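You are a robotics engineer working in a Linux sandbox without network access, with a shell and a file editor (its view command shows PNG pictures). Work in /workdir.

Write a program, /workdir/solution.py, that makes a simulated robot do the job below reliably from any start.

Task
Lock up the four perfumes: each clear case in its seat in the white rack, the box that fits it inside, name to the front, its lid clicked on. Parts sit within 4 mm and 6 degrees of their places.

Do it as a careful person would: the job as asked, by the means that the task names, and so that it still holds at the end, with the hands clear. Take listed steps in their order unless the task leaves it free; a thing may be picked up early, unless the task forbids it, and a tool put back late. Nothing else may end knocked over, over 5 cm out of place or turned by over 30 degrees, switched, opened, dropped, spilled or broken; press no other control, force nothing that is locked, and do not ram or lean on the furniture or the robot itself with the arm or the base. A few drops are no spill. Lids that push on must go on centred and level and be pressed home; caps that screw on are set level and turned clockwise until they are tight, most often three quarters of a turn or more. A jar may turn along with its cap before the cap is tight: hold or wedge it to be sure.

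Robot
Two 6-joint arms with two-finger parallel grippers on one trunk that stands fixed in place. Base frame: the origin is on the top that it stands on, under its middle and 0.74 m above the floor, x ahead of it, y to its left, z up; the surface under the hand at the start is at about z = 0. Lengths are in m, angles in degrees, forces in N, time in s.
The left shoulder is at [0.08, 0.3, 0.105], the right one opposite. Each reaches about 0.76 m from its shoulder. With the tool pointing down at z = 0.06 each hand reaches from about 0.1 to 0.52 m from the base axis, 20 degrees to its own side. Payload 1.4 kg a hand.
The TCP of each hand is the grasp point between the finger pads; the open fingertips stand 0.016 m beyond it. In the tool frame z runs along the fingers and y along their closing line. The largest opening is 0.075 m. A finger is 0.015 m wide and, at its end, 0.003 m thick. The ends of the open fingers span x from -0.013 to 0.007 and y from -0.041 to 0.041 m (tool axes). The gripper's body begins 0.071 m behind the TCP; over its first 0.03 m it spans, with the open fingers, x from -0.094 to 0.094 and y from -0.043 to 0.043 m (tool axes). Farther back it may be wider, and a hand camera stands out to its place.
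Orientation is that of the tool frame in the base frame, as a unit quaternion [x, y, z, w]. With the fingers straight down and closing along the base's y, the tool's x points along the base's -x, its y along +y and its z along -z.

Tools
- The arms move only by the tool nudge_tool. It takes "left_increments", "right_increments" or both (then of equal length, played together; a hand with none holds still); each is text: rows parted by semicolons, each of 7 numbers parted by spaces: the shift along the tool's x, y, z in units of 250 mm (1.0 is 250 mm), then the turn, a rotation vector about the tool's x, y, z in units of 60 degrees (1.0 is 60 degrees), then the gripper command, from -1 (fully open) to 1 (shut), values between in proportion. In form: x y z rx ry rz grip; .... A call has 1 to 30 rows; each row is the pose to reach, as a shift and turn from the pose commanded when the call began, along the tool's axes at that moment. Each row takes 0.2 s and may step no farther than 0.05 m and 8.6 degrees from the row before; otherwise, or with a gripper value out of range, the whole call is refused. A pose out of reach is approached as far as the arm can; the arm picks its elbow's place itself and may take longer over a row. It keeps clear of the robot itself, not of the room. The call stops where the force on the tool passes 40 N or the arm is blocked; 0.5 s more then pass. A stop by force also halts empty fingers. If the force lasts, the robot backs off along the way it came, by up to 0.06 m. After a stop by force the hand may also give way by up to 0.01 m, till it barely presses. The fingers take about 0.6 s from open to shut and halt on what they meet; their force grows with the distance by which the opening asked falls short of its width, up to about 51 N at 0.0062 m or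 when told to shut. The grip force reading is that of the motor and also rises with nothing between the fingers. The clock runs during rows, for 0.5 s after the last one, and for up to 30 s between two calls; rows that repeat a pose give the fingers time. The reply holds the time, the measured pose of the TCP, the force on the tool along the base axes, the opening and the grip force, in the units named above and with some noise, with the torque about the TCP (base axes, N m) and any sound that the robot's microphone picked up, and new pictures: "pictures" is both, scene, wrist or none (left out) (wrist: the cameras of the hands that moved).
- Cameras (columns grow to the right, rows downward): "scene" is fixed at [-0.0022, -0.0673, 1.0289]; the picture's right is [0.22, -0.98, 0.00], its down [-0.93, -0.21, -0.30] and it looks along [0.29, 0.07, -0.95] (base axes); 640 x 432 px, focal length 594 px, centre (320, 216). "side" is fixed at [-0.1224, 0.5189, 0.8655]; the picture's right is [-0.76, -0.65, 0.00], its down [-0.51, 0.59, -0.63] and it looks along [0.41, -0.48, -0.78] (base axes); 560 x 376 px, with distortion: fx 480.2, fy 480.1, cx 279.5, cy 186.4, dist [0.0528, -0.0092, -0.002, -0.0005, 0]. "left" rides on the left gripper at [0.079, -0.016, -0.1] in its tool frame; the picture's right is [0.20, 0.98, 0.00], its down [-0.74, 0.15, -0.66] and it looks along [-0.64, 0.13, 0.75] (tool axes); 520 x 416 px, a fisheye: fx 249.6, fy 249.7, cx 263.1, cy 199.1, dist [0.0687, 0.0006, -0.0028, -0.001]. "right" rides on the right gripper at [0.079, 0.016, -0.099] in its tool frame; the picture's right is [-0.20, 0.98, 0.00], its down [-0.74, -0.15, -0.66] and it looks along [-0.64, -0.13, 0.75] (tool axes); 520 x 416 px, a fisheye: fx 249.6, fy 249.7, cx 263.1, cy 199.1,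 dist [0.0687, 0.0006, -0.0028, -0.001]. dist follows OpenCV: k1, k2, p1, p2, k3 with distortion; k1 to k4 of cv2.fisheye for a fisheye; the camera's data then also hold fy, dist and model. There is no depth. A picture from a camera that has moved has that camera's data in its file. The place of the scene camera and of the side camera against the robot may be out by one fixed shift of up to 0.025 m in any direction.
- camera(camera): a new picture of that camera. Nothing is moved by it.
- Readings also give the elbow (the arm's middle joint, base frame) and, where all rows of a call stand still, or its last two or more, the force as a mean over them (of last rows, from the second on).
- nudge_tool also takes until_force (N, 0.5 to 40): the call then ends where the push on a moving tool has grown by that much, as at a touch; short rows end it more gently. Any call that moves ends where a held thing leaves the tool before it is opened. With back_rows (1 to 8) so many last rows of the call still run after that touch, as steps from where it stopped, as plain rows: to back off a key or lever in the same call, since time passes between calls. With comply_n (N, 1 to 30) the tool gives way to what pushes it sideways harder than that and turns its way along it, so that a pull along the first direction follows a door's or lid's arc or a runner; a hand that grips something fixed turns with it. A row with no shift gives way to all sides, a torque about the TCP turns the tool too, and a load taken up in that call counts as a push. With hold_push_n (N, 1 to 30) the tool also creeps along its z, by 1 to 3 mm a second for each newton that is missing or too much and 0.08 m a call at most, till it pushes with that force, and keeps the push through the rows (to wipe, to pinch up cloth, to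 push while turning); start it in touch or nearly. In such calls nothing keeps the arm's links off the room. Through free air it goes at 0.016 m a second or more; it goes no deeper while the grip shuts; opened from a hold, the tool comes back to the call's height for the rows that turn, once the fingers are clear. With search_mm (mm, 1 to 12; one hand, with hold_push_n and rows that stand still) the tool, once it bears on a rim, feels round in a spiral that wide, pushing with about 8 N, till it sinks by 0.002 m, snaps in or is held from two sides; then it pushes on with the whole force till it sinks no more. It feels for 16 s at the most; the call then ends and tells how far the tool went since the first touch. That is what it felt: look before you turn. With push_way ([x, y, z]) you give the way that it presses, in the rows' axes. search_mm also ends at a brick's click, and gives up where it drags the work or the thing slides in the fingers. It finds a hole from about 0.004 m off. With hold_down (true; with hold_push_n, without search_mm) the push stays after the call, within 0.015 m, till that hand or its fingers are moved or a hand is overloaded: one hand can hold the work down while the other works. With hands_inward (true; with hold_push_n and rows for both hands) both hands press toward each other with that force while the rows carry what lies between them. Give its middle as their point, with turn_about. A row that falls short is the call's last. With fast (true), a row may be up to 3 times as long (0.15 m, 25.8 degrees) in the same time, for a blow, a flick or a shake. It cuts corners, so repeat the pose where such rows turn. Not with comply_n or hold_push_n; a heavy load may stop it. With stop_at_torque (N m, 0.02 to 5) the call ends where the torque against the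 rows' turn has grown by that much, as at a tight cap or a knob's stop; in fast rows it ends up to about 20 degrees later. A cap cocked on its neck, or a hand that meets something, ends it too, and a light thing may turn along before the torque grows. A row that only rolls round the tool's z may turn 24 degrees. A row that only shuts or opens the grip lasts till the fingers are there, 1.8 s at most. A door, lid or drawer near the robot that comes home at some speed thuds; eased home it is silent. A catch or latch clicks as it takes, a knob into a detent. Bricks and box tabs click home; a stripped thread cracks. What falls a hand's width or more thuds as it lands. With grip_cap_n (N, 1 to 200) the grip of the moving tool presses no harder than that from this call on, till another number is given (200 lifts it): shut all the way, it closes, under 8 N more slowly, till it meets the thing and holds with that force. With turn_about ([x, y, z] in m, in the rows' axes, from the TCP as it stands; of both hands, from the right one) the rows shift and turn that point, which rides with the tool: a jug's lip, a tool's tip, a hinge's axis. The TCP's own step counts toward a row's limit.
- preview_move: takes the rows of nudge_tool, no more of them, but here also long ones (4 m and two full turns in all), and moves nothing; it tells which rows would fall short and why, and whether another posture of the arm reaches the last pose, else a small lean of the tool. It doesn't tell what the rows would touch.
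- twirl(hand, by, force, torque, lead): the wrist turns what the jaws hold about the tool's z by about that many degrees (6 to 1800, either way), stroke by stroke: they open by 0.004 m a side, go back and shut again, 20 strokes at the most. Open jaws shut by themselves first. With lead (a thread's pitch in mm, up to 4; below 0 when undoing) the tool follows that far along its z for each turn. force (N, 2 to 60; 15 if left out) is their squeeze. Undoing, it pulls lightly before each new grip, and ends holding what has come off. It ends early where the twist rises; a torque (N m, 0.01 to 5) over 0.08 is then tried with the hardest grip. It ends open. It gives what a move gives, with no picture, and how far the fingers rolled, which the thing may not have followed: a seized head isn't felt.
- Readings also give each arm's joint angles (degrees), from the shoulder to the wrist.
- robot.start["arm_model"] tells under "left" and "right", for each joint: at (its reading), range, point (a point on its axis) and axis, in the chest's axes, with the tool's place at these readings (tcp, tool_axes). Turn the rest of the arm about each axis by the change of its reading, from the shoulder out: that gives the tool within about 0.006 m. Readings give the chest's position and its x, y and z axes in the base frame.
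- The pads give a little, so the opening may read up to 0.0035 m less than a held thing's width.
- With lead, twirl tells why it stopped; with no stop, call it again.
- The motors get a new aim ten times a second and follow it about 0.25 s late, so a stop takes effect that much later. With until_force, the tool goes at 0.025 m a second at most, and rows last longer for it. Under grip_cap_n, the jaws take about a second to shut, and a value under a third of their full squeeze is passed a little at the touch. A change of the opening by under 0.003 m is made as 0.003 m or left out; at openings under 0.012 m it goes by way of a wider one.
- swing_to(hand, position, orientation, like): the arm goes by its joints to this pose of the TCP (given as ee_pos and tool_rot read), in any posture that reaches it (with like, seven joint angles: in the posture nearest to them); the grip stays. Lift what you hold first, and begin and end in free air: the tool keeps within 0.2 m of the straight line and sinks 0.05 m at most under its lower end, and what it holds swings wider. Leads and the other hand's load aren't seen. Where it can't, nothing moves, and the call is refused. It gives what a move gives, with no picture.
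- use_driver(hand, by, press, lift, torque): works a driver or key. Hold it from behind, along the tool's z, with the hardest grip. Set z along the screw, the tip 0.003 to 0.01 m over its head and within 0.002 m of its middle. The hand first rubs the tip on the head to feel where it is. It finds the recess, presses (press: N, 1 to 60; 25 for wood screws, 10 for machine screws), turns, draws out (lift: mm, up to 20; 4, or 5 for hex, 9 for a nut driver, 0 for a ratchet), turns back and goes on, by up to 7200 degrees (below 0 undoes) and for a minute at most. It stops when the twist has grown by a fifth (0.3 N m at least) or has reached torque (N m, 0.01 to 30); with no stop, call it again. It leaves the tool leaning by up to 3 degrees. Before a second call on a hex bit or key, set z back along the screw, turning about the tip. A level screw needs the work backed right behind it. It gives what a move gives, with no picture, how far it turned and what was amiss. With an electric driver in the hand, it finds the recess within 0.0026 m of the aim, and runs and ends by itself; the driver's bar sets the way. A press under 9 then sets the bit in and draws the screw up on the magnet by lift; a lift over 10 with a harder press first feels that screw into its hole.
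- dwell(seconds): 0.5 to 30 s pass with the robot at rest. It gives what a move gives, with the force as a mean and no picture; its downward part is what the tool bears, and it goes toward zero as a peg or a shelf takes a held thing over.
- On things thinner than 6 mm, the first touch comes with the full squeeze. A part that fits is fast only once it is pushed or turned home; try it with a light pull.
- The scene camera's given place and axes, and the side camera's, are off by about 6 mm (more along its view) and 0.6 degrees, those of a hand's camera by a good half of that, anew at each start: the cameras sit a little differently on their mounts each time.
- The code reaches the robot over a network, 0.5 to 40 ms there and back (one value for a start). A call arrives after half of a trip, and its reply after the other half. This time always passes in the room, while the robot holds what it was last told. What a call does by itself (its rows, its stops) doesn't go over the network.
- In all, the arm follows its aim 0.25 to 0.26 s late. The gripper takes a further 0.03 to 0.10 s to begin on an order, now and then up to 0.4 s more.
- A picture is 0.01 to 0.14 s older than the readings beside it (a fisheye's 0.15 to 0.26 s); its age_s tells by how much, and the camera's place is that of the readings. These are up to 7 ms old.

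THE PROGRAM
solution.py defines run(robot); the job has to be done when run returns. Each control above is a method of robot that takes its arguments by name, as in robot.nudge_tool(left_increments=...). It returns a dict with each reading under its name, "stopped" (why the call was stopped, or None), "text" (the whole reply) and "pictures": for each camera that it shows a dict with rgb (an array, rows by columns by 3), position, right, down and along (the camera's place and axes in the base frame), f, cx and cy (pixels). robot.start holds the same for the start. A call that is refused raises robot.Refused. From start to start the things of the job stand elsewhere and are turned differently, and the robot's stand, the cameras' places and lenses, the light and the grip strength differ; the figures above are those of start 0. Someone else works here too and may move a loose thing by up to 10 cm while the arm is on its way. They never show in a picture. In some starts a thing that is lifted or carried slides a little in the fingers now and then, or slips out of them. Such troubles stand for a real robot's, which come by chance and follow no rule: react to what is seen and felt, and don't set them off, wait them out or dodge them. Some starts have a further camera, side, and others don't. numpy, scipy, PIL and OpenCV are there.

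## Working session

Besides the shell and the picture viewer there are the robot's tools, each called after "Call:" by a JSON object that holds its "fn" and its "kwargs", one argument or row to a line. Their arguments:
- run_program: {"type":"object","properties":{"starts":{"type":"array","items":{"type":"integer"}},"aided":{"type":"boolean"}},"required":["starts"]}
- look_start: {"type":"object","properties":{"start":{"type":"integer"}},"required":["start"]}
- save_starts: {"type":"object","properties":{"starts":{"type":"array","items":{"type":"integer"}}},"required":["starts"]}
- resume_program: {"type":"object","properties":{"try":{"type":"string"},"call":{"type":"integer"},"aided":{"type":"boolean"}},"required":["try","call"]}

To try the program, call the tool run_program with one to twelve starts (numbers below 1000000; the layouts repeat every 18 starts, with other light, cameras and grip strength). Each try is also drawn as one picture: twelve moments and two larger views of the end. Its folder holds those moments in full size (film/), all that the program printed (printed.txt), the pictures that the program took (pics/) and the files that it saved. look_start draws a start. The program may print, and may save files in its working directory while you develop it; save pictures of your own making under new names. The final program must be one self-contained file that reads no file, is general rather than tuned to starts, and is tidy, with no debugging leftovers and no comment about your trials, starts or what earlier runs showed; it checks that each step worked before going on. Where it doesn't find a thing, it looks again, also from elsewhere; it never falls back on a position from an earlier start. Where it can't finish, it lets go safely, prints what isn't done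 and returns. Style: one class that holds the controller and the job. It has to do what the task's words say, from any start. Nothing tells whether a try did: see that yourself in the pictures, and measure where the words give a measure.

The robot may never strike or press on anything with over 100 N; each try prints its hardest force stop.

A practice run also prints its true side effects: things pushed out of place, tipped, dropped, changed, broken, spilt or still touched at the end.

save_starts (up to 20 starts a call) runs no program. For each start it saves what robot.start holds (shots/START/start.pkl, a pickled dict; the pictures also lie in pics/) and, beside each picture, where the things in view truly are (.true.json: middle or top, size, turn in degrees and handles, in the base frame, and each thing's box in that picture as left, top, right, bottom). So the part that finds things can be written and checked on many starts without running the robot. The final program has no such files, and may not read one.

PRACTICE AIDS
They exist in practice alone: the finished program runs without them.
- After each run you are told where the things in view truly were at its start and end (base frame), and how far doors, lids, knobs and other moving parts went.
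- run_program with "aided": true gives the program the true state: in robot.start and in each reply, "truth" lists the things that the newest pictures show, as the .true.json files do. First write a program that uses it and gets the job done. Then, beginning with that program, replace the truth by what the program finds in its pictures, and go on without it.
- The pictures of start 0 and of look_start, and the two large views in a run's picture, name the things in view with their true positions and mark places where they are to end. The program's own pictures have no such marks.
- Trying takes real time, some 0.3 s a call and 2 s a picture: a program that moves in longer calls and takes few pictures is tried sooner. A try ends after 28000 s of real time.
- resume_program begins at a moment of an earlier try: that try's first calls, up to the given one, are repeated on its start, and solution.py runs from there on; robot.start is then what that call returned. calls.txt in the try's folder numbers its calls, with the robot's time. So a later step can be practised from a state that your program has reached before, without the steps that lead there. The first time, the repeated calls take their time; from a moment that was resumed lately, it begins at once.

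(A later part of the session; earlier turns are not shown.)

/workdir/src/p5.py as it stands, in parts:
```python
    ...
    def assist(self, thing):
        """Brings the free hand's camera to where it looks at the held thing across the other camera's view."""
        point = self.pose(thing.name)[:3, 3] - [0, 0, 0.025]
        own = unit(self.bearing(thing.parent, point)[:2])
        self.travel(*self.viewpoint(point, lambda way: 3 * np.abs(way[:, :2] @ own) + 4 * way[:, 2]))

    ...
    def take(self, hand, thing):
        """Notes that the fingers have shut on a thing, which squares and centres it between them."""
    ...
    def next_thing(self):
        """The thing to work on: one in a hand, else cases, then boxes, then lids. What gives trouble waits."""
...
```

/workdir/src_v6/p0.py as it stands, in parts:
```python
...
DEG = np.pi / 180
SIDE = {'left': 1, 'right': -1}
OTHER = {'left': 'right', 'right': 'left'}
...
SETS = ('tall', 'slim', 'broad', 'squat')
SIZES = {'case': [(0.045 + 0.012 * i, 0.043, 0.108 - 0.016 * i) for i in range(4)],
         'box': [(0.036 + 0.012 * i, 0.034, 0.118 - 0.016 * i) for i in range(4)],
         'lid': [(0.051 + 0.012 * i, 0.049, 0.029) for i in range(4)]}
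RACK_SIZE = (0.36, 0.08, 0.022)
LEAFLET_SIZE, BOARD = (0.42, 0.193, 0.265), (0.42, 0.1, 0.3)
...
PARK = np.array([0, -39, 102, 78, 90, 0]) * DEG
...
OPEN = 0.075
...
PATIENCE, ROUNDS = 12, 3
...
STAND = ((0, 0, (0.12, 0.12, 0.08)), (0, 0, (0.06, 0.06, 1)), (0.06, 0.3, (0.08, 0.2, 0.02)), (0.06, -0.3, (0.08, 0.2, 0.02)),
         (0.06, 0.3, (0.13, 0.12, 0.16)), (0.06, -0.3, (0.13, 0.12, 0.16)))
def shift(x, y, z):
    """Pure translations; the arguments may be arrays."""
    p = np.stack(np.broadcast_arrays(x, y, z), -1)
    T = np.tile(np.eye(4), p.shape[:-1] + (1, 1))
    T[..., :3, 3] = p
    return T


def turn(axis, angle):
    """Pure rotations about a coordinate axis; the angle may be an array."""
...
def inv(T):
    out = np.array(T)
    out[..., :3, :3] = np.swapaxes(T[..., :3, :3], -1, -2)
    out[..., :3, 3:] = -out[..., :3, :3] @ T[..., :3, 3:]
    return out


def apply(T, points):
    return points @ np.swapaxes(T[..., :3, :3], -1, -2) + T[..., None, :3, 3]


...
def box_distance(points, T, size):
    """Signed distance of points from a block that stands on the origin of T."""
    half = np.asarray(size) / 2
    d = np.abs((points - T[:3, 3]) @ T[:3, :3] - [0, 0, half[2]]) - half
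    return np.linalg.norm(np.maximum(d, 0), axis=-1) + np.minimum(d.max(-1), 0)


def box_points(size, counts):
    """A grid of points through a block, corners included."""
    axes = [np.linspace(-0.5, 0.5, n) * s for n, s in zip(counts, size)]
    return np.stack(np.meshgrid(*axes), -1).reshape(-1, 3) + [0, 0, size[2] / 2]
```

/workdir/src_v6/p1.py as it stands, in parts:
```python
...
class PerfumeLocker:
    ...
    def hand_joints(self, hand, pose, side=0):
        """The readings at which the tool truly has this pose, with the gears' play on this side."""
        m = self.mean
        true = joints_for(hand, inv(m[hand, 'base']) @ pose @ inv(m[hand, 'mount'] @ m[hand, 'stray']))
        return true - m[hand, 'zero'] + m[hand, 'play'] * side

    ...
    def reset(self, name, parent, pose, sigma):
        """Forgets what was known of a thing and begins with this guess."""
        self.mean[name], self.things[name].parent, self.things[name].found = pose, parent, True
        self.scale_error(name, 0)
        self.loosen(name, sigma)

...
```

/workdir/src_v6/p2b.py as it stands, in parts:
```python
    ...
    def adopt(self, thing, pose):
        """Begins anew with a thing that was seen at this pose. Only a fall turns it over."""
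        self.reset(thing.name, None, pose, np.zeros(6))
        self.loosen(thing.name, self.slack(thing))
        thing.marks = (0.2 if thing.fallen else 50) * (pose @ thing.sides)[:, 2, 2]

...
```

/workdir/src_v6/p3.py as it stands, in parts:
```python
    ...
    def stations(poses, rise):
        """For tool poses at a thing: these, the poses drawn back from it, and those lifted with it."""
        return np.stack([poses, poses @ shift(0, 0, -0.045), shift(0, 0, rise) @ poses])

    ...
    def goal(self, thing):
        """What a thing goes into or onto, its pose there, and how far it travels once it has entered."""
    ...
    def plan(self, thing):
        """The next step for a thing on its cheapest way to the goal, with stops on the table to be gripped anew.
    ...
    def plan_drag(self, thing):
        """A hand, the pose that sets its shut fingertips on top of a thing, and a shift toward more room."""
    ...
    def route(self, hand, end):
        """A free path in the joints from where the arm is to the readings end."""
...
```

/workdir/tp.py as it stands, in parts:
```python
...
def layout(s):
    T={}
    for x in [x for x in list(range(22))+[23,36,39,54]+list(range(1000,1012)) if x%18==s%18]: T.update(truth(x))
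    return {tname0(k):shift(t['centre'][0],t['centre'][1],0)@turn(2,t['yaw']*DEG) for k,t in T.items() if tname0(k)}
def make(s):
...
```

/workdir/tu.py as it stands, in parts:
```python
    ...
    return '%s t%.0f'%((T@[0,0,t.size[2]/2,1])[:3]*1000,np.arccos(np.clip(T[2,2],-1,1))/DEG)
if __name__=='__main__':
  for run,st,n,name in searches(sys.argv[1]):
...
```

Call:
{"fn": "run_program", "kwargs": {
  "starts": [400,401,402,403,404,405,406,407,408,409,410,411],
  "aided": true
}}

```text
start 400: the program ran to its end; ended at 762 s after 345 calls; force stops 0; side effects: none; picture: runs/029_start400/film.png
truly, at the start (base frame, m): perfume rack middle [0.393, -0.001, 0.011], turned -92.0 degrees; tall security case middle [0.268, 0.252, 0.054], turned 96.0 degrees; perfume box middle [0.485, -0.225, 0.059], turned -79.0 degrees; slim security case middle [0.441, 0.237, 0.046], turned -93.0 degrees; perfume box middle [0.273, -0.347, 0.051], turned 4.0 degrees; broad security case middle [0.427, 0.368, 0.038], turned -88.0 degrees; perfume box middle [0.315, -0.263, 0.043], turned -68.0 degrees; squat security case middle [0.363, 0.255, 0.03], turned -106.0 degrees; perfume box middle [0.525, -0.346, 0.035], turned -66.0 degrees; tall case lid middle [0.279, -0.033, 0.015], turned -87.0 degrees; slim case lid middle [0.286, 0.056, 0.015], turned -100.0 degrees; broad case lid middle [0.175, -0.006, 0.015], turned -60.0 degrees; squat case lid middle [0.25, 0.159, 0.015], turned -73.0 degrees; buff tester bottle middle [0.43, 0.49, 0.037], turned -99.0 degrees; bottle pump middle [0.33, 0.503, 0.052], turned -90.0 degrees; pump holder middle [0.33, 0.535, 0.028], turned -90.0 degrees
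truly, at the end (base frame, m): perfume rack middle [0.393, -0.001, 0.011], turned -92.0 degrees; tall security case middle [0.396, 0.142, 0.062], turned 89.0 degrees; perfume box middle [0.394, 0.142, 0.071], turned -91.0 degrees; slim security case middle [0.394, 0.065, 0.054], turned -92.0 degrees; perfume box middle [0.394, 0.065, 0.063], turned -92.0 degrees; broad security case middle [0.392, -0.023, 0.046], turned 88.0 degrees; perfume box middle [0.392, -0.024, 0.055], turned -92.0 degrees; squat security case middle [0.39, -0.126, 0.038], turned 88.0 degrees; perfume box middle [0.389, -0.126, 0.047], turned -92.0 degrees; tall case lid middle [0.396, 0.142, 0.124], turned -91.0 degrees; slim case lid middle [0.394, 0.065, 0.108], turned -93.0 degrees; broad case lid middle [0.392, -0.023, 0.092], turned -92.0 degrees; squat case lid middle [0.39, -0.126, 0.076], turned -92.0 degrees; bottle pump middle [0.33, 0.503, 0.052], turned -90.0 degrees; bottle pump middle [0.33, 0.567, 0.052], turned -90.0 degrees; pump holder middle [0.33, 0.535, 0.028], turned -90.0 degrees
calls 345 pics 90 sim 762 real 841 cpu 39

start 401: the program ran to its end; ended at 904 s after 389 calls; force stops 0; side effects: none; picture: runs/029_start401/film.png
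truly, at the start (base frame, m): perfume rack middle [0.375, 0.032, 0.011], turned -87.0 degrees; tall security case middle [0.265, 0.336, 0.054], turned -90.0 degrees; perfume box middle [0.424, -0.184, 0.059], turned -93.0 degrees; slim security case middle [0.5, 0.324, 0.046], turned -101.0 degrees; perfume box middle [0.245, -0.203, 0.051], turned -94.0 degrees; broad security case middle [0.308, 0.438, 0.038], turned -99.0 degrees; perfume box middle [0.337, -0.225, 0.043], turned -44.0 degrees; squat security case middle [0.363, 0.278, 0.03], turned -98.0 degrees; perfume box middle [0.577, -0.221, 0.035], turned 21.0 degrees; tall case lid middle [0.268, 0.008, 0.015], turned -89.0 degrees; slim case lid middle [0.228, 0.081, 0.015], turned 12.0 degrees; broad case lid middle [0.23, -0.078, 0.015], turned -115.0 degrees; squat case lid middle [0.201, 0.206, 0.015], turned -89.0 degrees; buff tester bottle middle [0.43, 0.54, 0.037], turned -99.0 degrees; bottle pump middle [0.33, 0.553, 0.052], turned -90.0 degrees; perfume rack leaflet middle [0.61, 0.061, 0.133], turned -93.0 degrees
truly, at the end (base frame, m): perfume rack middle [0.375, 0.032, 0.011], turned -87.0 degrees; tall security case middle [0.368, 0.175, 0.062], turned -88.0 degrees; perfume box middle [0.366, 0.176, 0.071], turned -88.0 degrees; slim security case middle [0.371, 0.098, 0.054], turned -87.0 degrees; perfume box middle [0.37, 0.099, 0.063], turned -87.0 degrees; broad security case middle [0.375, 0.01, 0.046], turned 93.0 degrees; perfume box middle [0.375, 0.008, 0.055], turned -87.0 degrees; squat security case middle [0.379, -0.092, 0.038], turned 93.0 degrees; perfume box middle [0.378, -0.093, 0.047], turned -87.0 degrees; tall case lid middle [0.368, 0.175, 0.124], turned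 -90.0 degrees; slim case lid middle [0.371, 0.098, 0.108], turned 93.0 degrees; broad case lid middle [0.375, 0.01, 0.092], turned -87.0 degrees; squat case lid middle [0.379, -0.092, 0.076], turned -88.0 degrees; bottle pump middle [0.33, 0.553, 0.052], turned -90.0 degrees; pump holder middle [0.33, 0.585, 0.028], turned -90.0 degrees; bottle pump middle [0.33, 0.617, 0.052], turned -90.0 degrees
T 226 squat box it has slid in the fingers
T 276 slim lid it is not where it should be
calls 389 pics 98 sim 904 real 1031 cpu 45

start 402: the program ran to its end; ended at 846 s after 370 calls; force stops 0; side effects: none; picture: runs/029_start402/film.png
truly, at the start (base frame, m): perfume rack middle [0.394, 0.021, 0.011], turned -89.0 degrees; tall security case middle [0.255, 0.348, 0.054], turned 57.0 degrees; perfume box middle [0.492, -0.213, 0.059], turned -32.0 degrees; slim security case middle [0.419, 0.252, 0.046], turned -92.0 degrees; perfume box middle [0.374, -0.333, 0.051], turned 15.0 degrees; broad security case middle [0.52, 0.377, 0.038], turned -117.0 degrees; perfume box middle [0.253, -0.26, 0.043], turned -52.0 degrees; squat security case middle [0.329, 0.261, 0.03], turned -156.0 degrees; perfume box middle [0.56, -0.341, 0.035], turned -73.0 degrees; tall case lid middle [0.256, -0.07, 0.015], turned -85.0 degrees; slim case lid middle [0.285, 0.02, 0.015], turned -121.0 degrees; broad case lid middle [0.269, -0.162, 0.015], turned 6.0 degrees; squat case lid middle [0.276, 0.152, 0.015], turned -135.0 degrees; buff tester bottle middle [0.43, 0.49, 0.037], turned -99.0 degrees; bottle pump middle [0.33, 0.503, 0.052], turned -90.0 degrees; pump holder middle [0.33, 0.535, 0.028], turned -90.0 degrees
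truly, at the end (base frame, m): perfume rack middle [0.394, 0.021, 0.011], turned -89.0 degrees; tall security case middle [0.391, 0.164, 0.062], turned 91.0 degrees; perfume box middle [0.389, 0.165, 0.071], turned -89.0 degrees; slim security case middle [0.392, 0.086, 0.054], turned -88.0 degrees; perfume box middle [0.39, 0.085, 0.063], turned -88.0 degrees; broad security case middle [0.394, -0.003, 0.046], turned 92.0 degrees; perfume box middle [0.393, -0.004, 0.055], turned -88.0 degrees; squat security case middle [0.397, -0.104, 0.038], turned 91.0 degrees; perfume box middle [0.395, -0.105, 0.047], turned -89.0 degrees; tall case lid middle [0.391, 0.164, 0.124], turned -88.0 degrees; slim case lid middle [0.392, 0.086, 0.108], turned -87.0 degrees; broad case lid middle [0.394, -0.003, 0.092], turned 92.0 degrees; squat case lid middle [0.397, -0.104, 0.076], turned -88.0 degrees; bottle pump middle [0.33, 0.503, 0.052], turned -90.0 degrees; bottle pump middle [0.33, 0.567, 0.052], turned -90.0 degrees; pump holder middle [0.33, 0.535, 0.028], turned -90.0 degrees
calls 370 pics 91 sim 846 real 908 cpu 40

start 403: the program ran to its end; ended at 807 s after 361 calls; force stops 0; side effects: none; picture: runs/029_start403/film.png
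truly, at the start (base frame, m): perfume rack middle [0.406, -0.047, 0.011], turned -95.0 degrees; tall security case middle [0.297, 0.306, 0.054], turned 53.0 degrees; perfume box middle [0.451, -0.294, 0.059], turned -86.0 degrees; slim security case middle [0.44, 0.203, 0.046], turned -103.0 degrees; perfume box middle [0.381, -0.396, 0.051], turned -101.0 degrees; broad security case middle [0.382, 0.357, 0.038], turned -120.0 degrees; perfume box middle [0.345, -0.305, 0.043], turned -67.0 degrees; squat security case middle [0.363, 0.211, 0.03], turned -93.0 degrees; perfume box middle [0.543, -0.344, 0.035], turned -146.0 degrees; tall case lid middle [0.29, -0.144, 0.015], turned 152.0 degrees; slim case lid middle [0.297, -0.028, 0.015], turned -105.0 degrees; broad case lid middle [0.173, -0.104, 0.015], turned -101.0 degrees; squat case lid middle [0.27, 0.123, 0.015], turned -93.0 degrees; buff tester bottle middle [0.43, 0.44, 0.037], turned -99.0 degrees; bottle pump middle [0.33, 0.453, 0.052], turned -90.0 degrees; pump holder middle [0.33, 0.485, 0.028], turned -90.0 degrees
truly, at the end (base frame, m): perfume rack middle [0.406, -0.047, 0.011], turned -95.0 degrees; tall security case middle [0.419, 0.096, 0.062], turned 85.0 degrees; perfume box middle [0.418, 0.097, 0.071], turned -95.0 degrees; slim security case middle [0.413, 0.017, 0.054], turned -96.0 degrees; perfume box middle [0.413, 0.016, 0.063], turned -95.0 degrees; broad security case middle [0.404, -0.07, 0.046], turned 85.0 degrees; perfume box middle [0.405, -0.071, 0.055], turned -95.0 degrees; squat security case middle [0.394, -0.171, 0.038], turned 85.0 degrees; perfume box middle [0.393, -0.171, 0.047], turned -95.0 degrees; tall case lid middle [0.419, 0.096, 0.124], turned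 -96.0 degrees; slim case lid middle [0.413, 0.017, 0.108], turned -95.0 degrees; broad case lid middle [0.404, -0.07, 0.092], turned -95.0 degrees; squat case lid middle [0.394, -0.171, 0.076], turned -94.0 degrees; bottle pump middle [0.33, 0.453, 0.052], turned -90.0 degrees; bottle pump middle [0.33, 0.517, 0.052], turned -90.0 degrees; pump holder middle [0.33, 0.485, 0.028], turned -90.0 degrees
calls 361 pics 91 sim 807 real 923 cpu 40

start 404: the program ran to its end; ended at 965 s after 413 calls; force stops 0; side effects: none; picture: runs/029_start404/film.png
truly, at the start (base frame, m): perfume rack middle [0.423, -0.042, 0.011], turned -90.0 degrees; tall security case middle [0.287, 0.316, 0.054], turned -164.0 degrees; perfume box middle [0.421, -0.293, 0.059], turned 81.0 degrees; slim security case middle [0.516, 0.209, 0.046], turned -80.0 degrees; perfume box middle [0.263, -0.35, 0.051], turned -100.0 degrees; broad security case middle [0.366, 0.309, 0.038], turned -80.0 degrees; perfume box middle [0.324, -0.298, 0.043], turned 88.0 degrees; squat security case middle [0.341, 0.185, 0.03], turned -95.0 degrees; perfume box middle [0.559, -0.351, 0.035], turned -79.0 degrees; tall case lid middle [0.261, -0.097, 0.015], turned -61.0 degrees; slim case lid middle [0.329, 0.067, 0.015], turned -110.0 degrees; broad case lid middle [0.301, -0.191, 0.015], turned -54.0 degrees; squat case lid middle [0.157, 0.011, 0.015], turned -86.0 degrees; buff tester bottle middle [0.43, 0.44, 0.037], turned -99.0 degrees; bottle pump middle [0.33, 0.453, 0.052], turned -90.0 degrees; pump holder middle [0.33, 0.485, 0.028], turned -90.0 degrees
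truly, at the end (base frame, m): perfume rack middle [0.423, -0.042, 0.011], turned -90.0 degrees; tall security case middle [0.423, 0.102, 0.062], turned 90.0 degrees; perfume box middle [0.422, 0.102, 0.071], turned -90.0 degrees; slim security case middle [0.423, 0.025, 0.054], turned -90.0 degrees; perfume box middle [0.422, 0.025, 0.063], turned -91.0 degrees; broad security case middle [0.422, -0.065, 0.046], turned 90.0 degrees; perfume box middle [0.422, -0.065, 0.055], turned -91.0 degrees; squat security case middle [0.423, -0.167, 0.038], turned 90.0 degrees; perfume box middle [0.421, -0.167, 0.047], turned -89.0 degrees; tall case lid middle [0.423, 0.102, 0.124], turned -90.0 degrees; slim case lid middle [0.423, 0.025, 0.108], turned -90.0 degrees; broad case lid middle [0.422, -0.065, 0.092], turned 90.0 degrees; squat case lid middle [0.423, -0.167, 0.076], turned -89.0 degrees; bottle pump middle [0.33, 0.453, 0.052], turned -90.0 degrees; pump holder middle [0.33, 0.485, 0.028], turned -90.0 degrees; buff tester bottle middle [0.43, 0.44, 0.037], turned -99.0 degrees
T 40 squat case the broad lid has been moved
T 282 tall lid it is not where it should be
calls 413 pics 104 sim 965 real 1009 cpu 48

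start 405: the program ran to its end; ended at 853 s after 371 calls; force stops 0; side effects: none; picture: runs/029_start405/film.png
truly, at the start (base frame, m): perfume rack middle [0.343, 0.094, 0.011], turned -90.0 degrees; tall security case middle [0.225, 0.465, 0.054], turned -81.0 degrees; perfume box middle [0.377, -0.131, 0.059], turned -148.0 degrees; slim security case middle [0.49, 0.366, 0.046], turned -78.0 degrees; perfume box middle [0.164, -0.191, 0.051], turned 137.0 degrees; broad security case middle [0.393, 0.417, 0.038], turned -74.0 degrees; perfume box middle [0.29, -0.181, 0.043], turned -104.0 degrees; squat security case middle [0.312, 0.349, 0.03], turned -95.0 degrees; perfume box middle [0.264, -0.27, 0.035], turned -148.0 degrees; tall case lid middle [0.234, 0.006, 0.015], turned 56.0 degrees; slim case lid middle [0.232, 0.171, 0.015], turned 128.0 degrees; broad case lid middle [0.101, 0.077, 0.015], turned -89.0 degrees; squat case lid middle [0.148, 0.189, 0.015], turned -94.0 degrees; perfume rack leaflet middle [0.538, 0.093, 0.133], turned -92.0 degrees; buff tester bottle middle [0.38, 0.59, 0.037], turned -99.0 degrees; bottle pump middle [0.28, 0.603, 0.052], turned -90.0 degrees
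truly, at the end (base frame, m): perfume rack middle [0.343, 0.094, 0.011], turned -90.0 degrees; tall security case middle [0.343, 0.236, 0.062], turned -90.0 degrees; perfume box middle [0.342, 0.236, 0.071], turned -90.0 degrees; slim security case middle [0.344, 0.159, 0.054], turned -90.0 degrees; perfume box middle [0.343, 0.16, 0.063], turned -90.0 degrees; broad security case middle [0.342, 0.069, 0.046], turned 90.0 degrees; perfume box middle [0.34, 0.068, 0.055], turned -90.0 degrees; squat security case middle [0.343, -0.032, 0.038], turned 90.0 degrees; perfume box middle [0.343, -0.032, 0.047], turned -90.0 degrees; tall case lid middle [0.343, 0.236, 0.124], turned 89.0 degrees; slim case lid middle [0.344, 0.159, 0.108], turned 90.0 degrees; broad case lid middle [0.342, 0.069, 0.092], turned -90.0 degrees; squat case lid middle [0.343, -0.032, 0.076], turned -90.0 degrees; bottle pump middle [0.28, 0.603, 0.052], turned -90.0 degrees; buff tester bottle middle [0.38, 0.59, 0.037], turned -99.0 degrees; pump holder middle [0.28, 0.635, 0.028], turned -90.0 degrees
T 170 slim box it has slid in the fingers
calls 371 pics 92 sim 853 real 958 cpu 41

start 406: the program ran to its end; ended at 1098 s after 458 calls; force stops 0; side effects: none; picture: runs/029_start406/film.png
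truly, at the start (base frame, m): perfume rack middle [0.371, 0.032, 0.011], turned -94.0 degrees; tall security case middle [0.161, 0.403, 0.054], turned -89.0 degrees; perfume box middle [0.4, -0.195, 0.059], turned -99.0 degrees; slim security case middle [0.385, 0.271, 0.046], turned -77.0 degrees; perfume box middle [0.189, -0.229, 0.051], turned -11.0 degrees; broad security case middle [0.301, 0.312, 0.038], turned -89.0 degrees; perfume box middle [0.315, -0.217, 0.043], turned -72.0 degrees; squat security case middle [0.2, 0.317, 0.03], turned -80.0 degrees; perfume box middle [0.491, -0.299, 0.035], turned 128.0 degrees; tall case lid middle [0.241, -0.071, 0.015], turned -74.0 degrees; slim case lid middle [0.229, 0.196, 0.015], turned -128.0 degrees; broad case lid middle [0.124, -0.048, 0.015], turned -73.0 degrees; squat case lid middle [0.123, 0.095, 0.015], turned 138.0 degrees; perfume rack leaflet middle [0.571, 0.12, 0.133], turned -87.0 degrees; buff tester bottle middle [0.38, 0.54, 0.037], turned -99.0 degrees; bottle pump middle [0.28, 0.553, 0.052], turned -90.0 degrees
truly, at the end (base frame, m): perfume rack middle [0.371, 0.032, 0.011], turned -94.0 degrees; tall security case middle [0.379, 0.174, 0.062], turned -94.0 degrees; perfume box middle [0.378, 0.175, 0.071], turned -94.0 degrees; slim security case middle [0.374, 0.098, 0.054], turned -94.0 degrees; perfume box middle [0.373, 0.098, 0.063], turned -94.0 degrees; broad security case middle [0.369, 0.008, 0.046], turned 86.0 degrees; perfume box middle [0.368, 0.008, 0.055], turned -93.0 degrees; squat security case middle [0.363, -0.093, 0.038], turned 86.0 degrees; perfume box middle [0.361, -0.093, 0.047], turned -94.0 degrees; tall case lid middle [0.379, 0.174, 0.124],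 turned -93.0 degrees; slim case lid middle [0.374, 0.098, 0.108], turned -94.0 degrees; broad case lid middle [0.369, 0.008, 0.092], turned -93.0 degrees; squat case lid middle [0.363, -0.093, 0.076], turned 86.0 degrees; bottle pump middle [0.28, 0.553, 0.052], turned -90.0 degrees; buff tester bottle middle [0.38, 0.54, 0.037], turned -99.0 degrees; pump holder middle [0.28, 0.585, 0.028], turned -90.0 degrees
T 145 tall box it slipped out of the fingers
T 187 tall box it is not where it should be
T 232 slim box it slipped out of the fingers
T 360 slim lid it is not where it should be
calls 458 pics 118 sim 1098 real 1165 cpu 62

start 407: the program ran to its end; ended at 831 s after 365 calls; force stops 0; side effects: none; picture: runs/029_start407/film.png
truly, at the start (base frame, m): perfume rack middle [0.372, 0.007, 0.011], turned -90.0 degrees; tall security case middle [0.293, 0.35, 0.054], turned -72.0 degrees; perfume box middle [0.421, -0.219, 0.059], turned -14.0 degrees; slim security case middle [0.442, 0.242, 0.046], turned -76.0 degrees; perfume box middle [0.34, -0.373, 0.051], turned -56.0 degrees; broad security case middle [0.473, 0.345, 0.038], turned -148.0 degrees; perfume box middle [0.319, -0.227, 0.043], turned -82.0 degrees; squat security case middle [0.344, 0.253, 0.03], turned -94.0 degrees; perfume box middle [0.473, -0.379, 0.035], turned -91.0 degrees; tall case lid middle [0.222, -0.039, 0.015], turned -102.0 degrees; slim case lid middle [0.266, 0.064, 0.015], turned -114.0 degrees; broad case lid middle [0.216, -0.147, 0.015], turned -71.0 degrees; squat case lid middle [0.255, 0.173, 0.015], turned 107.0 degrees; buff tester bottle middle [0.43, 0.49, 0.037], turned -99.0 degrees; bottle pump middle [0.33, 0.503,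 0.052], turned -90.0 degrees; pump holder middle [0.33, 0.535, 0.028], turned -90.0 degrees
truly, at the end (base frame, m): perfume rack middle [0.372, 0.007, 0.011], turned -90.0 degrees; tall security case middle [0.373, 0.15, 0.062], turned -92.0 degrees; perfume box middle [0.372, 0.151, 0.071], turned -92.0 degrees; slim security case middle [0.372, 0.073, 0.054], turned -91.0 degrees; perfume box middle [0.371, 0.074, 0.063], turned -91.0 degrees; broad security case middle [0.371, -0.017, 0.046], turned 90.0 degrees; perfume box middle [0.37, -0.018, 0.055], turned -90.0 degrees; squat security case middle [0.371, -0.118, 0.038], turned -91.0 degrees; perfume box middle [0.37, -0.118, 0.047], turned -91.0 degrees; tall case lid middle [0.373, 0.15, 0.124], turned -93.0 degrees; slim case lid middle [0.372, 0.073, 0.108], turned -90.0 degrees; broad case lid middle [0.371, -0.017, 0.092], turned -91.0 degrees; squat case lid middle [0.371, -0.118, 0.076], turned 90.0 degrees; bottle pump middle [0.33, 0.503, 0.052], turned -90.0 degrees; bottle pump middle [0.33, 0.567, 0.052], turned -90.0 degrees; pump holder middle [0.33, 0.535, 0.028], turned -90.0 degrees
calls 365 pics 88 sim 831 real 906 cpu 40

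start 408: the program ran to its end; ended at 803 s after 351 calls; force stops 0; side effects: none; picture: runs/029_start408/film.png
truly, at the start (base frame, m): perfume rack middle [0.326, -0.051, 0.011], turned -84.0 degrees; tall security case middle [0.246, 0.331, 0.054], turned -110.0 degrees; perfume box middle [0.388, -0.27, 0.059], turned -101.0 degrees; slim security case middle [0.383, 0.195, 0.046], turned 150.0 degrees; perfume box middle [0.162, -0.39, 0.051], turned -76.0 degrees; broad security case middle [0.425, 0.344, 0.038], turned -106.0 degrees; perfume box middle [0.312, -0.316, 0.043], turned -84.0 degrees; squat security case middle [0.197, 0.217, 0.03], turned -76.0 degrees; perfume box middle [0.381, -0.383, 0.035], turned 109.0 degrees; tall case lid middle [0.19, -0.107, 0.015], turned -59.0 degrees; slim case lid middle [0.206, -0.012, 0.015], turned -103.0 degrees; broad case lid middle [0.193, -0.266, 0.015], turned -166.0 degrees; squat case lid middle [0.193, 0.105, 0.015], turned -85.0 degrees; buff tester bottle middle [0.38, 0.44, 0.037], turned -99.0 degrees; bottle pump middle [0.28, 0.453, 0.052], turned -90.0 degrees; swab pot middle [0.445, 0.48, 0.039], turned 90.0 degrees
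truly, at the end (base frame, m): perfume rack middle [0.326, -0.051, 0.011], turned -84.0 degrees; tall security case middle [0.311, 0.091, 0.062], turned 95.0 degrees; perfume box middle [0.31, 0.093, 0.071], turned -85.0 degrees; slim security case middle [0.318, 0.015, 0.054], turned 96.0 degrees; perfume box middle [0.317, 0.013, 0.063], turned -85.0 degrees; broad security case middle [0.327, -0.075, 0.046], turned 96.0 degrees; perfume box middle [0.326, -0.076, 0.055], turned -84.0 degrees; squat security case middle [0.337, -0.176, 0.038], turned -84.0 degrees; perfume box middle [0.336, -0.177, 0.047], turned -85.0 degrees; tall case lid middle [0.311, 0.091, 0.124], turned -85.0 degrees; slim case lid middle [0.318, 0.015, 0.108], turned -84.0 degrees; broad case lid middle [0.327, -0.075, 0.092], turned 96.0 degrees; squat case lid middle [0.337, -0.176, 0.076], turned -84.0 degrees; bottle pump middle [0.28, 0.453, 0.052], turned -90.0 degrees; bottle pump middle [0.28, 0.517, 0.052], turned -90.0 degrees; pump holder middle [0.28, 0.485, 0.028], turned -90.0 degrees
T 177 slim box it has slid in the fingers
T 329 squat lid it has slid in the fingers
calls 351 pics 88 sim 803 real 894 cpu 42

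start 409: the program ran to its end; ended at 868 s after 372 calls; force stops 0; side effects: none; picture: runs/029_start409/film.png
truly, at the start (base frame, m): perfume rack middle [0.378, -0.048, 0.011], turned -92.0 degrees; tall security case middle [0.346, 0.288, 0.054], turned -102.0 degrees; perfume box middle [0.44, -0.286, 0.059], turned -121.0 degrees; slim security case middle [0.478, 0.215, 0.046], turned -129.0 degrees; perfume box middle [0.228, -0.359, 0.051], turned -107.0 degrees; broad security case middle [0.458, 0.333, 0.038], turned -73.0 degrees; perfume box middle [0.366, -0.319, 0.043], turned -80.0 degrees; squat security case middle [0.359, 0.191, 0.03], turned -95.0 degrees; perfume box middle [0.536, -0.34, 0.035], turned -97.0 degrees; tall case lid middle [0.285, -0.075, 0.015], turned -84.0 degrees; slim case lid middle [0.274, 0.058, 0.015], turned -95.0 degrees; broad case lid middle [0.265, -0.209, 0.015], turned -98.0 degrees; squat case lid middle [0.194, 0.066, 0.015], turned 90.0 degrees; buff tester bottle middle [0.43, 0.44, 0.037], turned -99.0 degrees; bottle pump middle [0.33, 0.453, 0.052], turned -90.0 degrees; pump holder middle [0.33, 0.485, 0.028], turned -90.0 degrees
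truly, at the end (base frame, m): perfume rack middle [0.378, -0.048, 0.011], turned -92.0 degrees; tall security case middle [0.384, 0.094, 0.062], turned -92.0 degrees; perfume box middle [0.383, 0.094, 0.071], turned -92.0 degrees; slim security case middle [0.381, 0.018, 0.054], turned 88.0 degrees; perfume box middle [0.379, 0.018, 0.063], turned -92.0 degrees; broad security case middle [0.378, -0.071, 0.046], turned 87.0 degrees; perfume box middle [0.377, -0.069, 0.055], turned -93.0 degrees; squat security case middle [0.373, -0.172, 0.038], turned 87.0 degrees; perfume box middle [0.371, -0.173, 0.047], turned -93.0 degrees; tall case lid middle [0.384, 0.094, 0.124], turned -92.0 degrees; slim case lid middle [0.381, 0.018, 0.108], turned -92.0 degrees; broad case lid middle [0.378, -0.071, 0.092], turned -94.0 degrees; squat case lid middle [0.373, -0.172, 0.076], turned 88.0 degrees; bottle pump middle [0.33, 0.453, 0.052], turned -90.0 degrees; bottle pump middle [0.33, 0.517, 0.052], turned -90.0 degrees; pump holder middle [0.33, 0.485, 0.028], turned -90.0 degrees
calls 372 pics 94 sim 868 real 967 cpu 46

start 410: the program ran to its end; ended at 800 s after 352 calls; force stops 0; side effects: none; picture: runs/029_start410/film.png
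truly, at the start (base frame, m): perfume rack middle [0.379, -0.002, 0.011], turned -81.0 degrees; tall security case middle [0.212, 0.29, 0.054], turned -49.0 degrees; perfume box middle [0.379, -0.243, 0.059], turned -100.0 degrees; slim security case middle [0.387, 0.253, 0.046], turned -117.0 degrees; perfume box middle [0.255, -0.328, 0.051], turned 131.0 degrees; broad security case middle [0.358, 0.354, 0.038], turned -30.0 degrees; perfume box middle [0.261, -0.239, 0.043], turned -88.0 degrees; squat security case middle [0.307, 0.247, 0.03], turned -102.0 degrees; perfume box middle [0.463, -0.307, 0.035], turned -126.0 degrees; tall case lid middle [0.213, -0.093, 0.015], turned -95.0 degrees; slim case lid middle [0.262, 0.026, 0.015], turned -71.0 degrees; broad case lid middle [0.127, -0.07, 0.015], turned -71.0 degrees; squat case lid middle [0.185, 0.179, 0.015], turned -65.0 degrees; buff tester bottle middle [0.38, 0.49, 0.037], turned -99.0 degrees; bottle pump middle [0.28, 0.503, 0.052], turned -90.0 degrees; swab pot middle [0.445, 0.53, 0.039], turned 90.0 degrees
truly, at the end (base frame, m): perfume rack middle [0.379, -0.002, 0.011], turned -81.0 degrees; tall security case middle [0.356, 0.14, 0.062], turned -82.0 degrees; perfume box middle [0.355, 0.141, 0.071], turned -82.0 degrees; slim security case middle [0.369, 0.062, 0.054], turned 99.0 degrees; perfume box middle [0.37, 0.062, 0.063], turned -80.0 degrees; broad security case middle [0.382, -0.025, 0.046], turned -81.0 degrees; perfume box middle [0.381, -0.026, 0.055], turned -81.0 degrees; squat security case middle [0.397, -0.125, 0.038], turned 99.0 degrees; perfume box middle [0.396, -0.126, 0.047], turned -81.0 degrees; tall case lid middle [0.356, 0.14, 0.124], turned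 -83.0 degrees; slim case lid middle [0.369, 0.062, 0.108], turned -82.0 degrees; broad case lid middle [0.382, -0.025, 0.092], turned -82.0 degrees; squat case lid middle [0.397, -0.125, 0.076], turned -81.0 degrees; bottle pump middle [0.28, 0.503, 0.052], turned -90.0 degrees; pump holder middle [0.28, 0.535, 0.028], turned -90.0 degrees; buff tester bottle middle [0.38, 0.49, 0.037], turned -99.0 degrees
T 190 slim box it has slid in the fingers
calls 352 pics 90 sim 800 real 930 cpu 41

start 411: the program ran to its end; ended at 963 s after 418 calls; force stops 0; side effects: none; picture: runs/029_start411/film.png
truly, at the start (base frame, m): perfume rack middle [0.401, 0.054, 0.011], turned -100.0 degrees; tall security case middle [0.348, 0.396, 0.054], turned -82.0 degrees; perfume box middle [0.435, -0.234, 0.059], turned -113.0 degrees; slim security case middle [0.436, 0.286, 0.046], turned -150.0 degrees; perfume box middle [0.259, -0.326, 0.051], turned 137.0 degrees; broad security case middle [0.449, 0.382, 0.038], turned 117.0 degrees; perfume box middle [0.3, -0.184, 0.043], turned -91.0 degrees; squat security case middle [0.335, 0.3, 0.03], turned -95.0 degrees; perfume box middle [0.556, -0.315, 0.035], turned 15.0 degrees; tall case lid middle [0.286, 0.013, 0.015], turned 178.0 degrees; slim case lid middle [0.273, 0.108, 0.015], turned -88.0 degrees; broad case lid middle [0.202, -0.054, 0.015], turned -71.0 degrees; squat case lid middle [0.216, 0.204, 0.015], turned -103.0 degrees; buff tester bottle middle [0.43, 0.54, 0.037], turned -99.0 degrees; bottle pump middle [0.33, 0.553, 0.052], turned -90.0 degrees; swab pot middle [0.495, 0.58, 0.039], turned 90.0 degrees
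truly, at the end (base frame, m): perfume rack middle [0.401, 0.054, 0.011], turned -100.0 degrees; tall security case middle [0.424, 0.194, 0.062], turned -100.0 degrees; perfume box middle [0.422, 0.194, 0.071], turned -100.0 degrees; slim security case middle [0.411, 0.119, 0.054], turned 80.0 degrees; perfume box middle [0.41, 0.119, 0.063], turned -100.0 degrees; broad security case middle [0.396, 0.032, 0.046], turned 80.0 degrees; perfume box middle [0.396, 0.032, 0.055], turned -100.0 degrees; squat security case middle [0.379, -0.068, 0.038], turned 81.0 degrees; perfume box middle [0.379, -0.067, 0.047], turned -99.0 degrees; tall case lid middle [0.424, 0.194, 0.124], turned -99.0 degrees; slim case lid middle [0.411, 0.119, 0.108], turned -101.0 degrees; broad case lid middle [0.396, 0.032, 0.092], turned -101.0 degrees; squat case lid middle [0.379, -0.068, 0.076], turned -100.0 degrees; bottle pump middle [0.33, 0.553, 0.052], turned -90.0 degrees; pump holder middle [0.33, 0.585, 0.028], turned -90.0 degrees; bottle pump middle [0.33, 0.617, 0.052], turned -90.0 degrees
T 137 tall box it slipped out of the fingers
T 222 broad box it has slid in the fingers
calls 418 pics 103 sim 963 real 1027 cpu 46
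```

```bash
cd /workdir; cat tp.py; cat tools_a.py | head -40
```

```text
import sys,time
exec(''.join(open(f'/workdir/src/{p}.py').read() for p in ('p0','p1','p2','p2b','p3','p4','p5','dev')))
from tools_a import *
np.set_printoptions(precision=3,suppress=True,linewidth=200)
def tname0(k):
    if k=='perfume rack': return 'rack'
    if k=='perfume rack leaflet': return 'leaflet'
    if k.startswith('box') and k[3:].isdigit(): return SETS[(int(k[3:])-36)//12]+' box'
    if k.endswith('security case'): return k.split()[0]+' case'
    if k.endswith('case lid'): return k.split()[0]+' lid'
def layout(s):
    T={}
    for x in [x for x in list(range(22))+[23,36,39,54]+list(range(1000,1012)) if x%18==s%18]: T.update(truth(x))
    return {tname0(k):shift(t['centre'][0],t['centre'][1],0)@turn(2,t['yaw']*DEG) for k,t in T.items() if tname0(k)}
def make(s):
    P=PerfumeLocker(SimpleNamespace(start=load(s),Refused=KeyError)); L=layout(s)
    L.setdefault('leaflet',shift(L['rack'][0,3]+.2,L['rack'][1,3]+.03,0)@turn(2,-np.pi/2))
    for k,T in L.items(): P.adopt(P.things[k],T); P.things[k].marks[0]+=5
    for h in SIDE:
        P.arms[h].q=PARK.copy(); d=P.reply['pictures'][h]
        P.arms[h].camera=inv(chain(h,P.readings(h))[-1])@frame(Rotation.from_matrix(np.array([d['right'],d['down'],d['along']]).T).as_matrix(),d['position'])
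    P.clutter=max(T[1,3] for k,T in L.items() if 'case' in k)+.08
    return P
import pickle, json, numpy as np, cv2
def load(s): return pickle.load(open(f'/workdir/shots/{s}/start.pkl','rb'))
def truth(s):
    import glob
    out={}
    for f in glob.glob(f'/workdir/shots/{s}/pics/*.true.json'):
        for t in json.load(open(f))['things']:
            k=t['name'] if t['name']!='perfume box' else 'box%d'%round(t['size'][0]*1000)
            out[k]=t
    return out
def save(name,img,sc=1):
    if sc!=1: img=cv2.resize(img,None,fx=sc,fy=sc,interpolation=cv2.INTER_CUBIC)
    cv2.imwrite(f'/workdir/v/{name}.png',img[...,::-1] if img.ndim==3 else img)
def readlog(run):
    import glob
    d=glob.glob(f'/workdir/runs/{run:03d}_*')[0]
    out=[]
    with open(d+'/log.pkl','rb') as f:
        while True:
            try: out.append(pickle.load(f))
            except EOFError: break
    return out
def tdict(L):
    return {(t['name'] if t['name']!='perfume box' else 'box%d'%round(sorted(t['size'])[1]*1000 if 0 else t['size'][0]*1000)):t for t in L}
def plot(name,panels,cols=2,w=800,h=170):
    """panels: list of (title,[series...]); series y or (x,y)"""
    C=[(0,0,220),(220,100,0),(0,150,0),(200,0,200),(0,0,0),(0,170,170)]
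    ims=[]
    for title,S in panels:
        im=np.full((h,w,3),255,np.uint8)
        S=[(np.asarray(s[0]),np.asarray(s[1]),0) if isinstance(s,tuple) else (np.arange(len(s)),np.asarray(s),1) for s in S]
        x0,x1=min(s[0].min() for s in S),max(s[0].max() for s in S); y0,y1=min(s[1].min() for s in S),max(s[1].max() for s in S)
        f=lambda x,y:np.c_[50+(x-x0)/(x1-x0+1e-9)*(w-60),h-15-(y-y0)/(y1-y0+1e-9)*(h-30)].astype(np.int32)
        if y0<0<y1: cv2.polylines(im,[f(np.array([x0,x1]),np.zeros(2))],False,(180,180,180))
        for (x,y,l),c in zip(S,C):
            P=f(x,y)
            if l: cv2.polylines(im,[P],False,c,1,cv2.LINE_AA)
            for p in P: cv2.circle(im,tuple(map(int,p)),2,c,-1)
        for t,o in ((title,(60,11)),('%.3g'%y1,(0,20)),('%.3g'%y0,(0,h-15)),('%.3g'%x0,(50,h-2)),('%.3g'%x1,(w-50,h-2))): cv2.putText(im,t,o,0,.4,(0,0,0),1,cv2.LINE_AA)
        ims.append(im)
```

```bash
cd /workdir; export OMP_NUM_THREADS=1 OPENBLAS_NUM_THREADS=1; cat > t61.py <<'EOF'
from tp import *
Ls=[layout(s) for s in range(18)]
names=[n for n in Ls[0] if n!='leaflet']
def size(n): return RACK_SIZE if n=='rack' else LEAFLET_SIZE if n=='leaflet' else SIZES[n.split()[1]][SETS.index(n.split()[0])]
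def gap(a,A,b,B):
    pa=apply(A,box_points(size(a),(40 if a in('rack','leaflet') else 12,12,1))*[1,1,0]+[0,0,.01]); return box_distance(pa,B,size(b)).min()
if __name__=='__main__':
    R=np.array([L['rack'][:2,3] for L in Ls]); print('rack',R.min(0),R.max(0), np.array([np.arctan2(*L['rack'][1::-1,0])/DEG for L in Ls]).round())
    for n in names[1:]+['leaflet']:
        if n=='rack': continue
        p=np.array([L[n][:2,3] for L in Ls if n in L]); r=np.array([L[n][:2,3]-L['rack'][:2,3] for L in Ls if n in L])
        print('%-11s'%n,len(p),'abs',p.min(0),p.max(0),'rel',r.min(0),r.max(0),'sd',r.std(0))
    G=[]
    for L in Ls:
        G.append(sorted(round(1000*gap(a,L[a],b,L[b])) for i,a in enumerate(names) for b in names[i+1:])[:4])
    print(G)
EOF
python3 t61.py
```

```text
rack [ 0.326 -0.091] [0.423 0.094] [-101.  -89.  -89.  -81.  -92.  -87.  -89.  -95.  -90.  -90.  -94.  -90.  -84.  -92.  -81. -100.  -90.  -94.]
tall case   18 abs [0.161 0.251] [0.348 0.465] rel [-0.21   0.253] [-0.032  0.384] sd [0.049 0.037]
tall box    18 abs [ 0.377 -0.335] [ 0.534 -0.131] rel [-0.007 -0.288] [ 0.124 -0.216] sd [0.036 0.017]
slim case   18 abs [0.383 0.15 ] [0.516 0.366] rel [0.002 0.229] [0.147 0.292] sd [0.039 0.017]
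slim box    18 abs [ 0.162 -0.421] [ 0.381 -0.191] rel [-0.202 -0.38 ] [-0.02  -0.235] sd [0.058 0.041]
broad case  18 abs [0.301 0.262] [0.573 0.438] rel [-0.083  0.28 ] [0.154 0.406] sd [0.069 0.031]
broad box   18 abs [ 0.253 -0.329] [ 0.366 -0.181] rel [-0.141 -0.281] [-0.012 -0.23 ] sd [0.032 0.015]
squat case  18 abs [0.197 0.149] [0.363 0.349] rel [-0.171  0.227] [-0.012  0.285] sd [0.038 0.012]
squat box   18 abs [ 0.264 -0.434] [ 0.577 -0.221] rel [-0.079 -0.386] [ 0.202 -0.237] sd [0.071 0.043]
tall lid    18 abs [ 0.19 -0.15] [0.29  0.013] rel [-0.183 -0.112] [-0.093 -0.024] sd [0.023 0.028]
slim lid    18 abs [ 0.206 -0.038] [0.329 0.196] rel [-0.172 -0.006] [-0.094  0.164] sd [0.022 0.045]
broad lid   18 abs [ 0.101 -0.286] [0.303 0.077] rel [-0.265 -0.215] [-0.109 -0.005] sd [0.057 0.06 ]
squat lid   18 abs [ 0.103 -0.042] [0.276 0.206] rel [-0.277  0.04 ] [-0.117  0.229] sd [0.05  0.051]
leaflet     4 abs [0.538 0.06 ] [0.61 0.12] rel [ 0.195 -0.001] [0.235 0.088] sd [0.016 0.034]
[[32, 41, 42, 44], [17, 18, 24, 29], [22, 27, 30, 31], [22, 25, 28, 31], [21, 26, 27, 30], [19, 23, 23, 26], [21, 23, 26, 27], [30, 33, 34, 34], [21, 22, 25, 30], [21, 21, 25, 32], [25, 25, 26, 35], [22, 24, 24, 25], [22, 24, 24, 29], [17, 24, 28, 30], [26, 27, 29, 30], [20, 23, 25, 30], [19, 19, 23, 28], [23, 24, 24, 36]]
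```

```bash
cd /workdir; export OMP_NUM_THREADS=1 OPENBLAS_NUM_THREADS=1; cat > t62.py <<'EOF'
from t61 import *
REL={n:np.array([L[n][:2,3]-L['rack'][:2,3] for L in Ls]) for n in names if n!='rack'}
def synth(seed):
    g=np.random.default_rng(seed)
    while True:
        c=g.uniform([.31,-.11],[.44,.11]); L={'rack':shift(*c,0)@turn(2,(-90+g.uniform(-13,13))*DEG)}
        L['leaflet']=shift(c[0]+g.uniform(.19,.24),c[1]+g.uniform(-.06,.1),0)@turn(2,(-90+g.uniform(-4,4))*DEG)
        if gap('rack',L['rack'],'leaflet',L['leaflet'])<.015: continue
        for n in g.permutation(list(REL)):
            for _ in range(300):
                p=c+g.uniform(REL[n].min(0)-.02,REL[n].max(0)+.02)
                T=shift(*p,0)@turn(2,(-90+g.uniform(-35,35) if g.random()<.6 else g.uniform(0,360))*DEG)
                if np.hypot(p[0]-.08,abs(p[1])-.3)>.53 or p[0]<.09: continue
                pts=apply(T,box_points(size(n),(5,5,1))*[1,1,0]+[0,0,.01])
                if min(box_distance(pts,shift(x,y,0),s).min() for x,y,s in STAND)<.005: continue
                if all(gap(n,T,m,M)>.016 for m,M in L.items()): L[str(n)]=T; break
            else: break
        else: return L
def make2(seed):
    P=make(seed%18); L=synth(seed)
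    for k,T in L.items(): P.adopt(P.things[k],T); P.things[k].marks[0]+=5
    P.clutter=max(T[1,3] for k,T in L.items() if 'case' in k)+.08
    return P,L
def go(P,h,q):
    P.route(h,q); P.arms[h].q=q
def handle(P,t,log):
    t.setbacks+=.5
    if t.parent not in SIDE:
        s=P.plan(t)
        if s is None:
            h,tool,way=P.plan_drag(t); P.mean[t.name]=way@P.mean[t.name]; log.append(t.name+' DRAG'); return
        t.stand=s.stand; go(P,OTHER[s.hand],PARK); st=P.stations(s.tool,.03); go(P,s.hand,P.hand_joints(s.hand,st[1]))
        P.arms[s.hand].q=P.hand_joints(s.hand,st[0]); P.take(s.hand,t); P.arms[s.hand].opening=s.width; P.arms[s.hand].q=P.hand_joints(s.hand,st[2])
    s=P.plan(t); h=s.hand; hold=P.mean[t.name]
    if s.stand is None:
        par,pose,depth=P.goal(t); pose=pose@turn(2,s.half*np.pi); tool=P.pose(par)@pose@inv(hold)
        go(P,h,P.hand_joints(h,shift(0,0,depth+.022)@tool))
        if t.kind=='lid':
            P.travel=lambda hand,q:go(P,hand,q)
            try: P.assist(t); go(P,OTHER[h],PARK)
            except Trouble as e: log.append(f'{t.name} assist {e}'); P.arms[OTHER[h]].q=PARK.copy()
        t.done=True
    else:
        par,pose=None,s.stand; tool=pose@inv(hold); go(P,h,P.hand_joints(h,shift(0,0,.03)@tool)); log.append(t.name+' regrip')
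    P.arms[h].held=None; P.reset(t.name,par,pose,np.zeros(6)); P.arms[h].q=P.hand_joints(h,tool@shift(0,0,-.045)); P.arms[h].opening=min(s.width+.013,OPEN)
def trial(seed):
    P,L=make2(seed); log=[]
    for _ in range(ROUNDS):
        while t:=P.next_thing():
            try: handle(P,t,log)
            except Trouble as e: log.append(f'{t.name} !{e}'); t.setbacks+=.5
        for t in P.things.values(): t.setbacks=min(t.setbacks,2)
    left=[t.name for t in P.things.values() if t.kind in SIZES and not t.done]
    from collections import Counter
    print(seed,'regrips',sum('regrip' in l for l in log),dict(Counter(l for l in log if 'regrip' not in l)) or '','LEFT %s'%left if left else '',flush=True)
if __name__=='__main__':
    for seed in range(int(sys.argv[1]),int(sys.argv[2])): trial(seed)
EOF
time python3 t62.py 0 3
(python3 t62.py 3 80 > v/syn_a.txt 2>&1 &); (python3 t62.py 80 160 > v/syn_b.txt 2>&1 &) ; sleep 480; cat v/syn_a.txt v/syn_b.txt | wc -l; cat v/syn_a.txt v/syn_b.txt | grep -E "\{|LEFT|Error" | cut -c1-260
```

```text
0 regrips 3  
1 regrips 3  
2 regrips 4  
115
3 regrips 1 {'broad lid DRAG': 1} 
4 regrips 6 {'broad case DRAG': 1} 
25 regrips 2 {'broad lid DRAG': 1} 
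29 regrips 3 {'squat lid DRAG': 1} 
36 regrips 3 {'squat lid DRAG': 1} 
49 regrips 2 {'squat case DRAG': 1} 
82 regrips 2 {'slim lid !there is no way to its place': 32} LEFT ['slim lid']
98 regrips 2 {'slim lid !there is no way to its place': 32} LEFT ['slim lid']
114 regrips 2 {'broad lid !it is out of reach': 32} LEFT ['broad lid']
118 regrips 2 {'slim lid !there is no way to its place': 32} LEFT ['slim lid']
126 regrips 3 {'squat lid DRAG': 1} 
real	0m26.579s
user	0m25.748s
sys	0m0.816s
```

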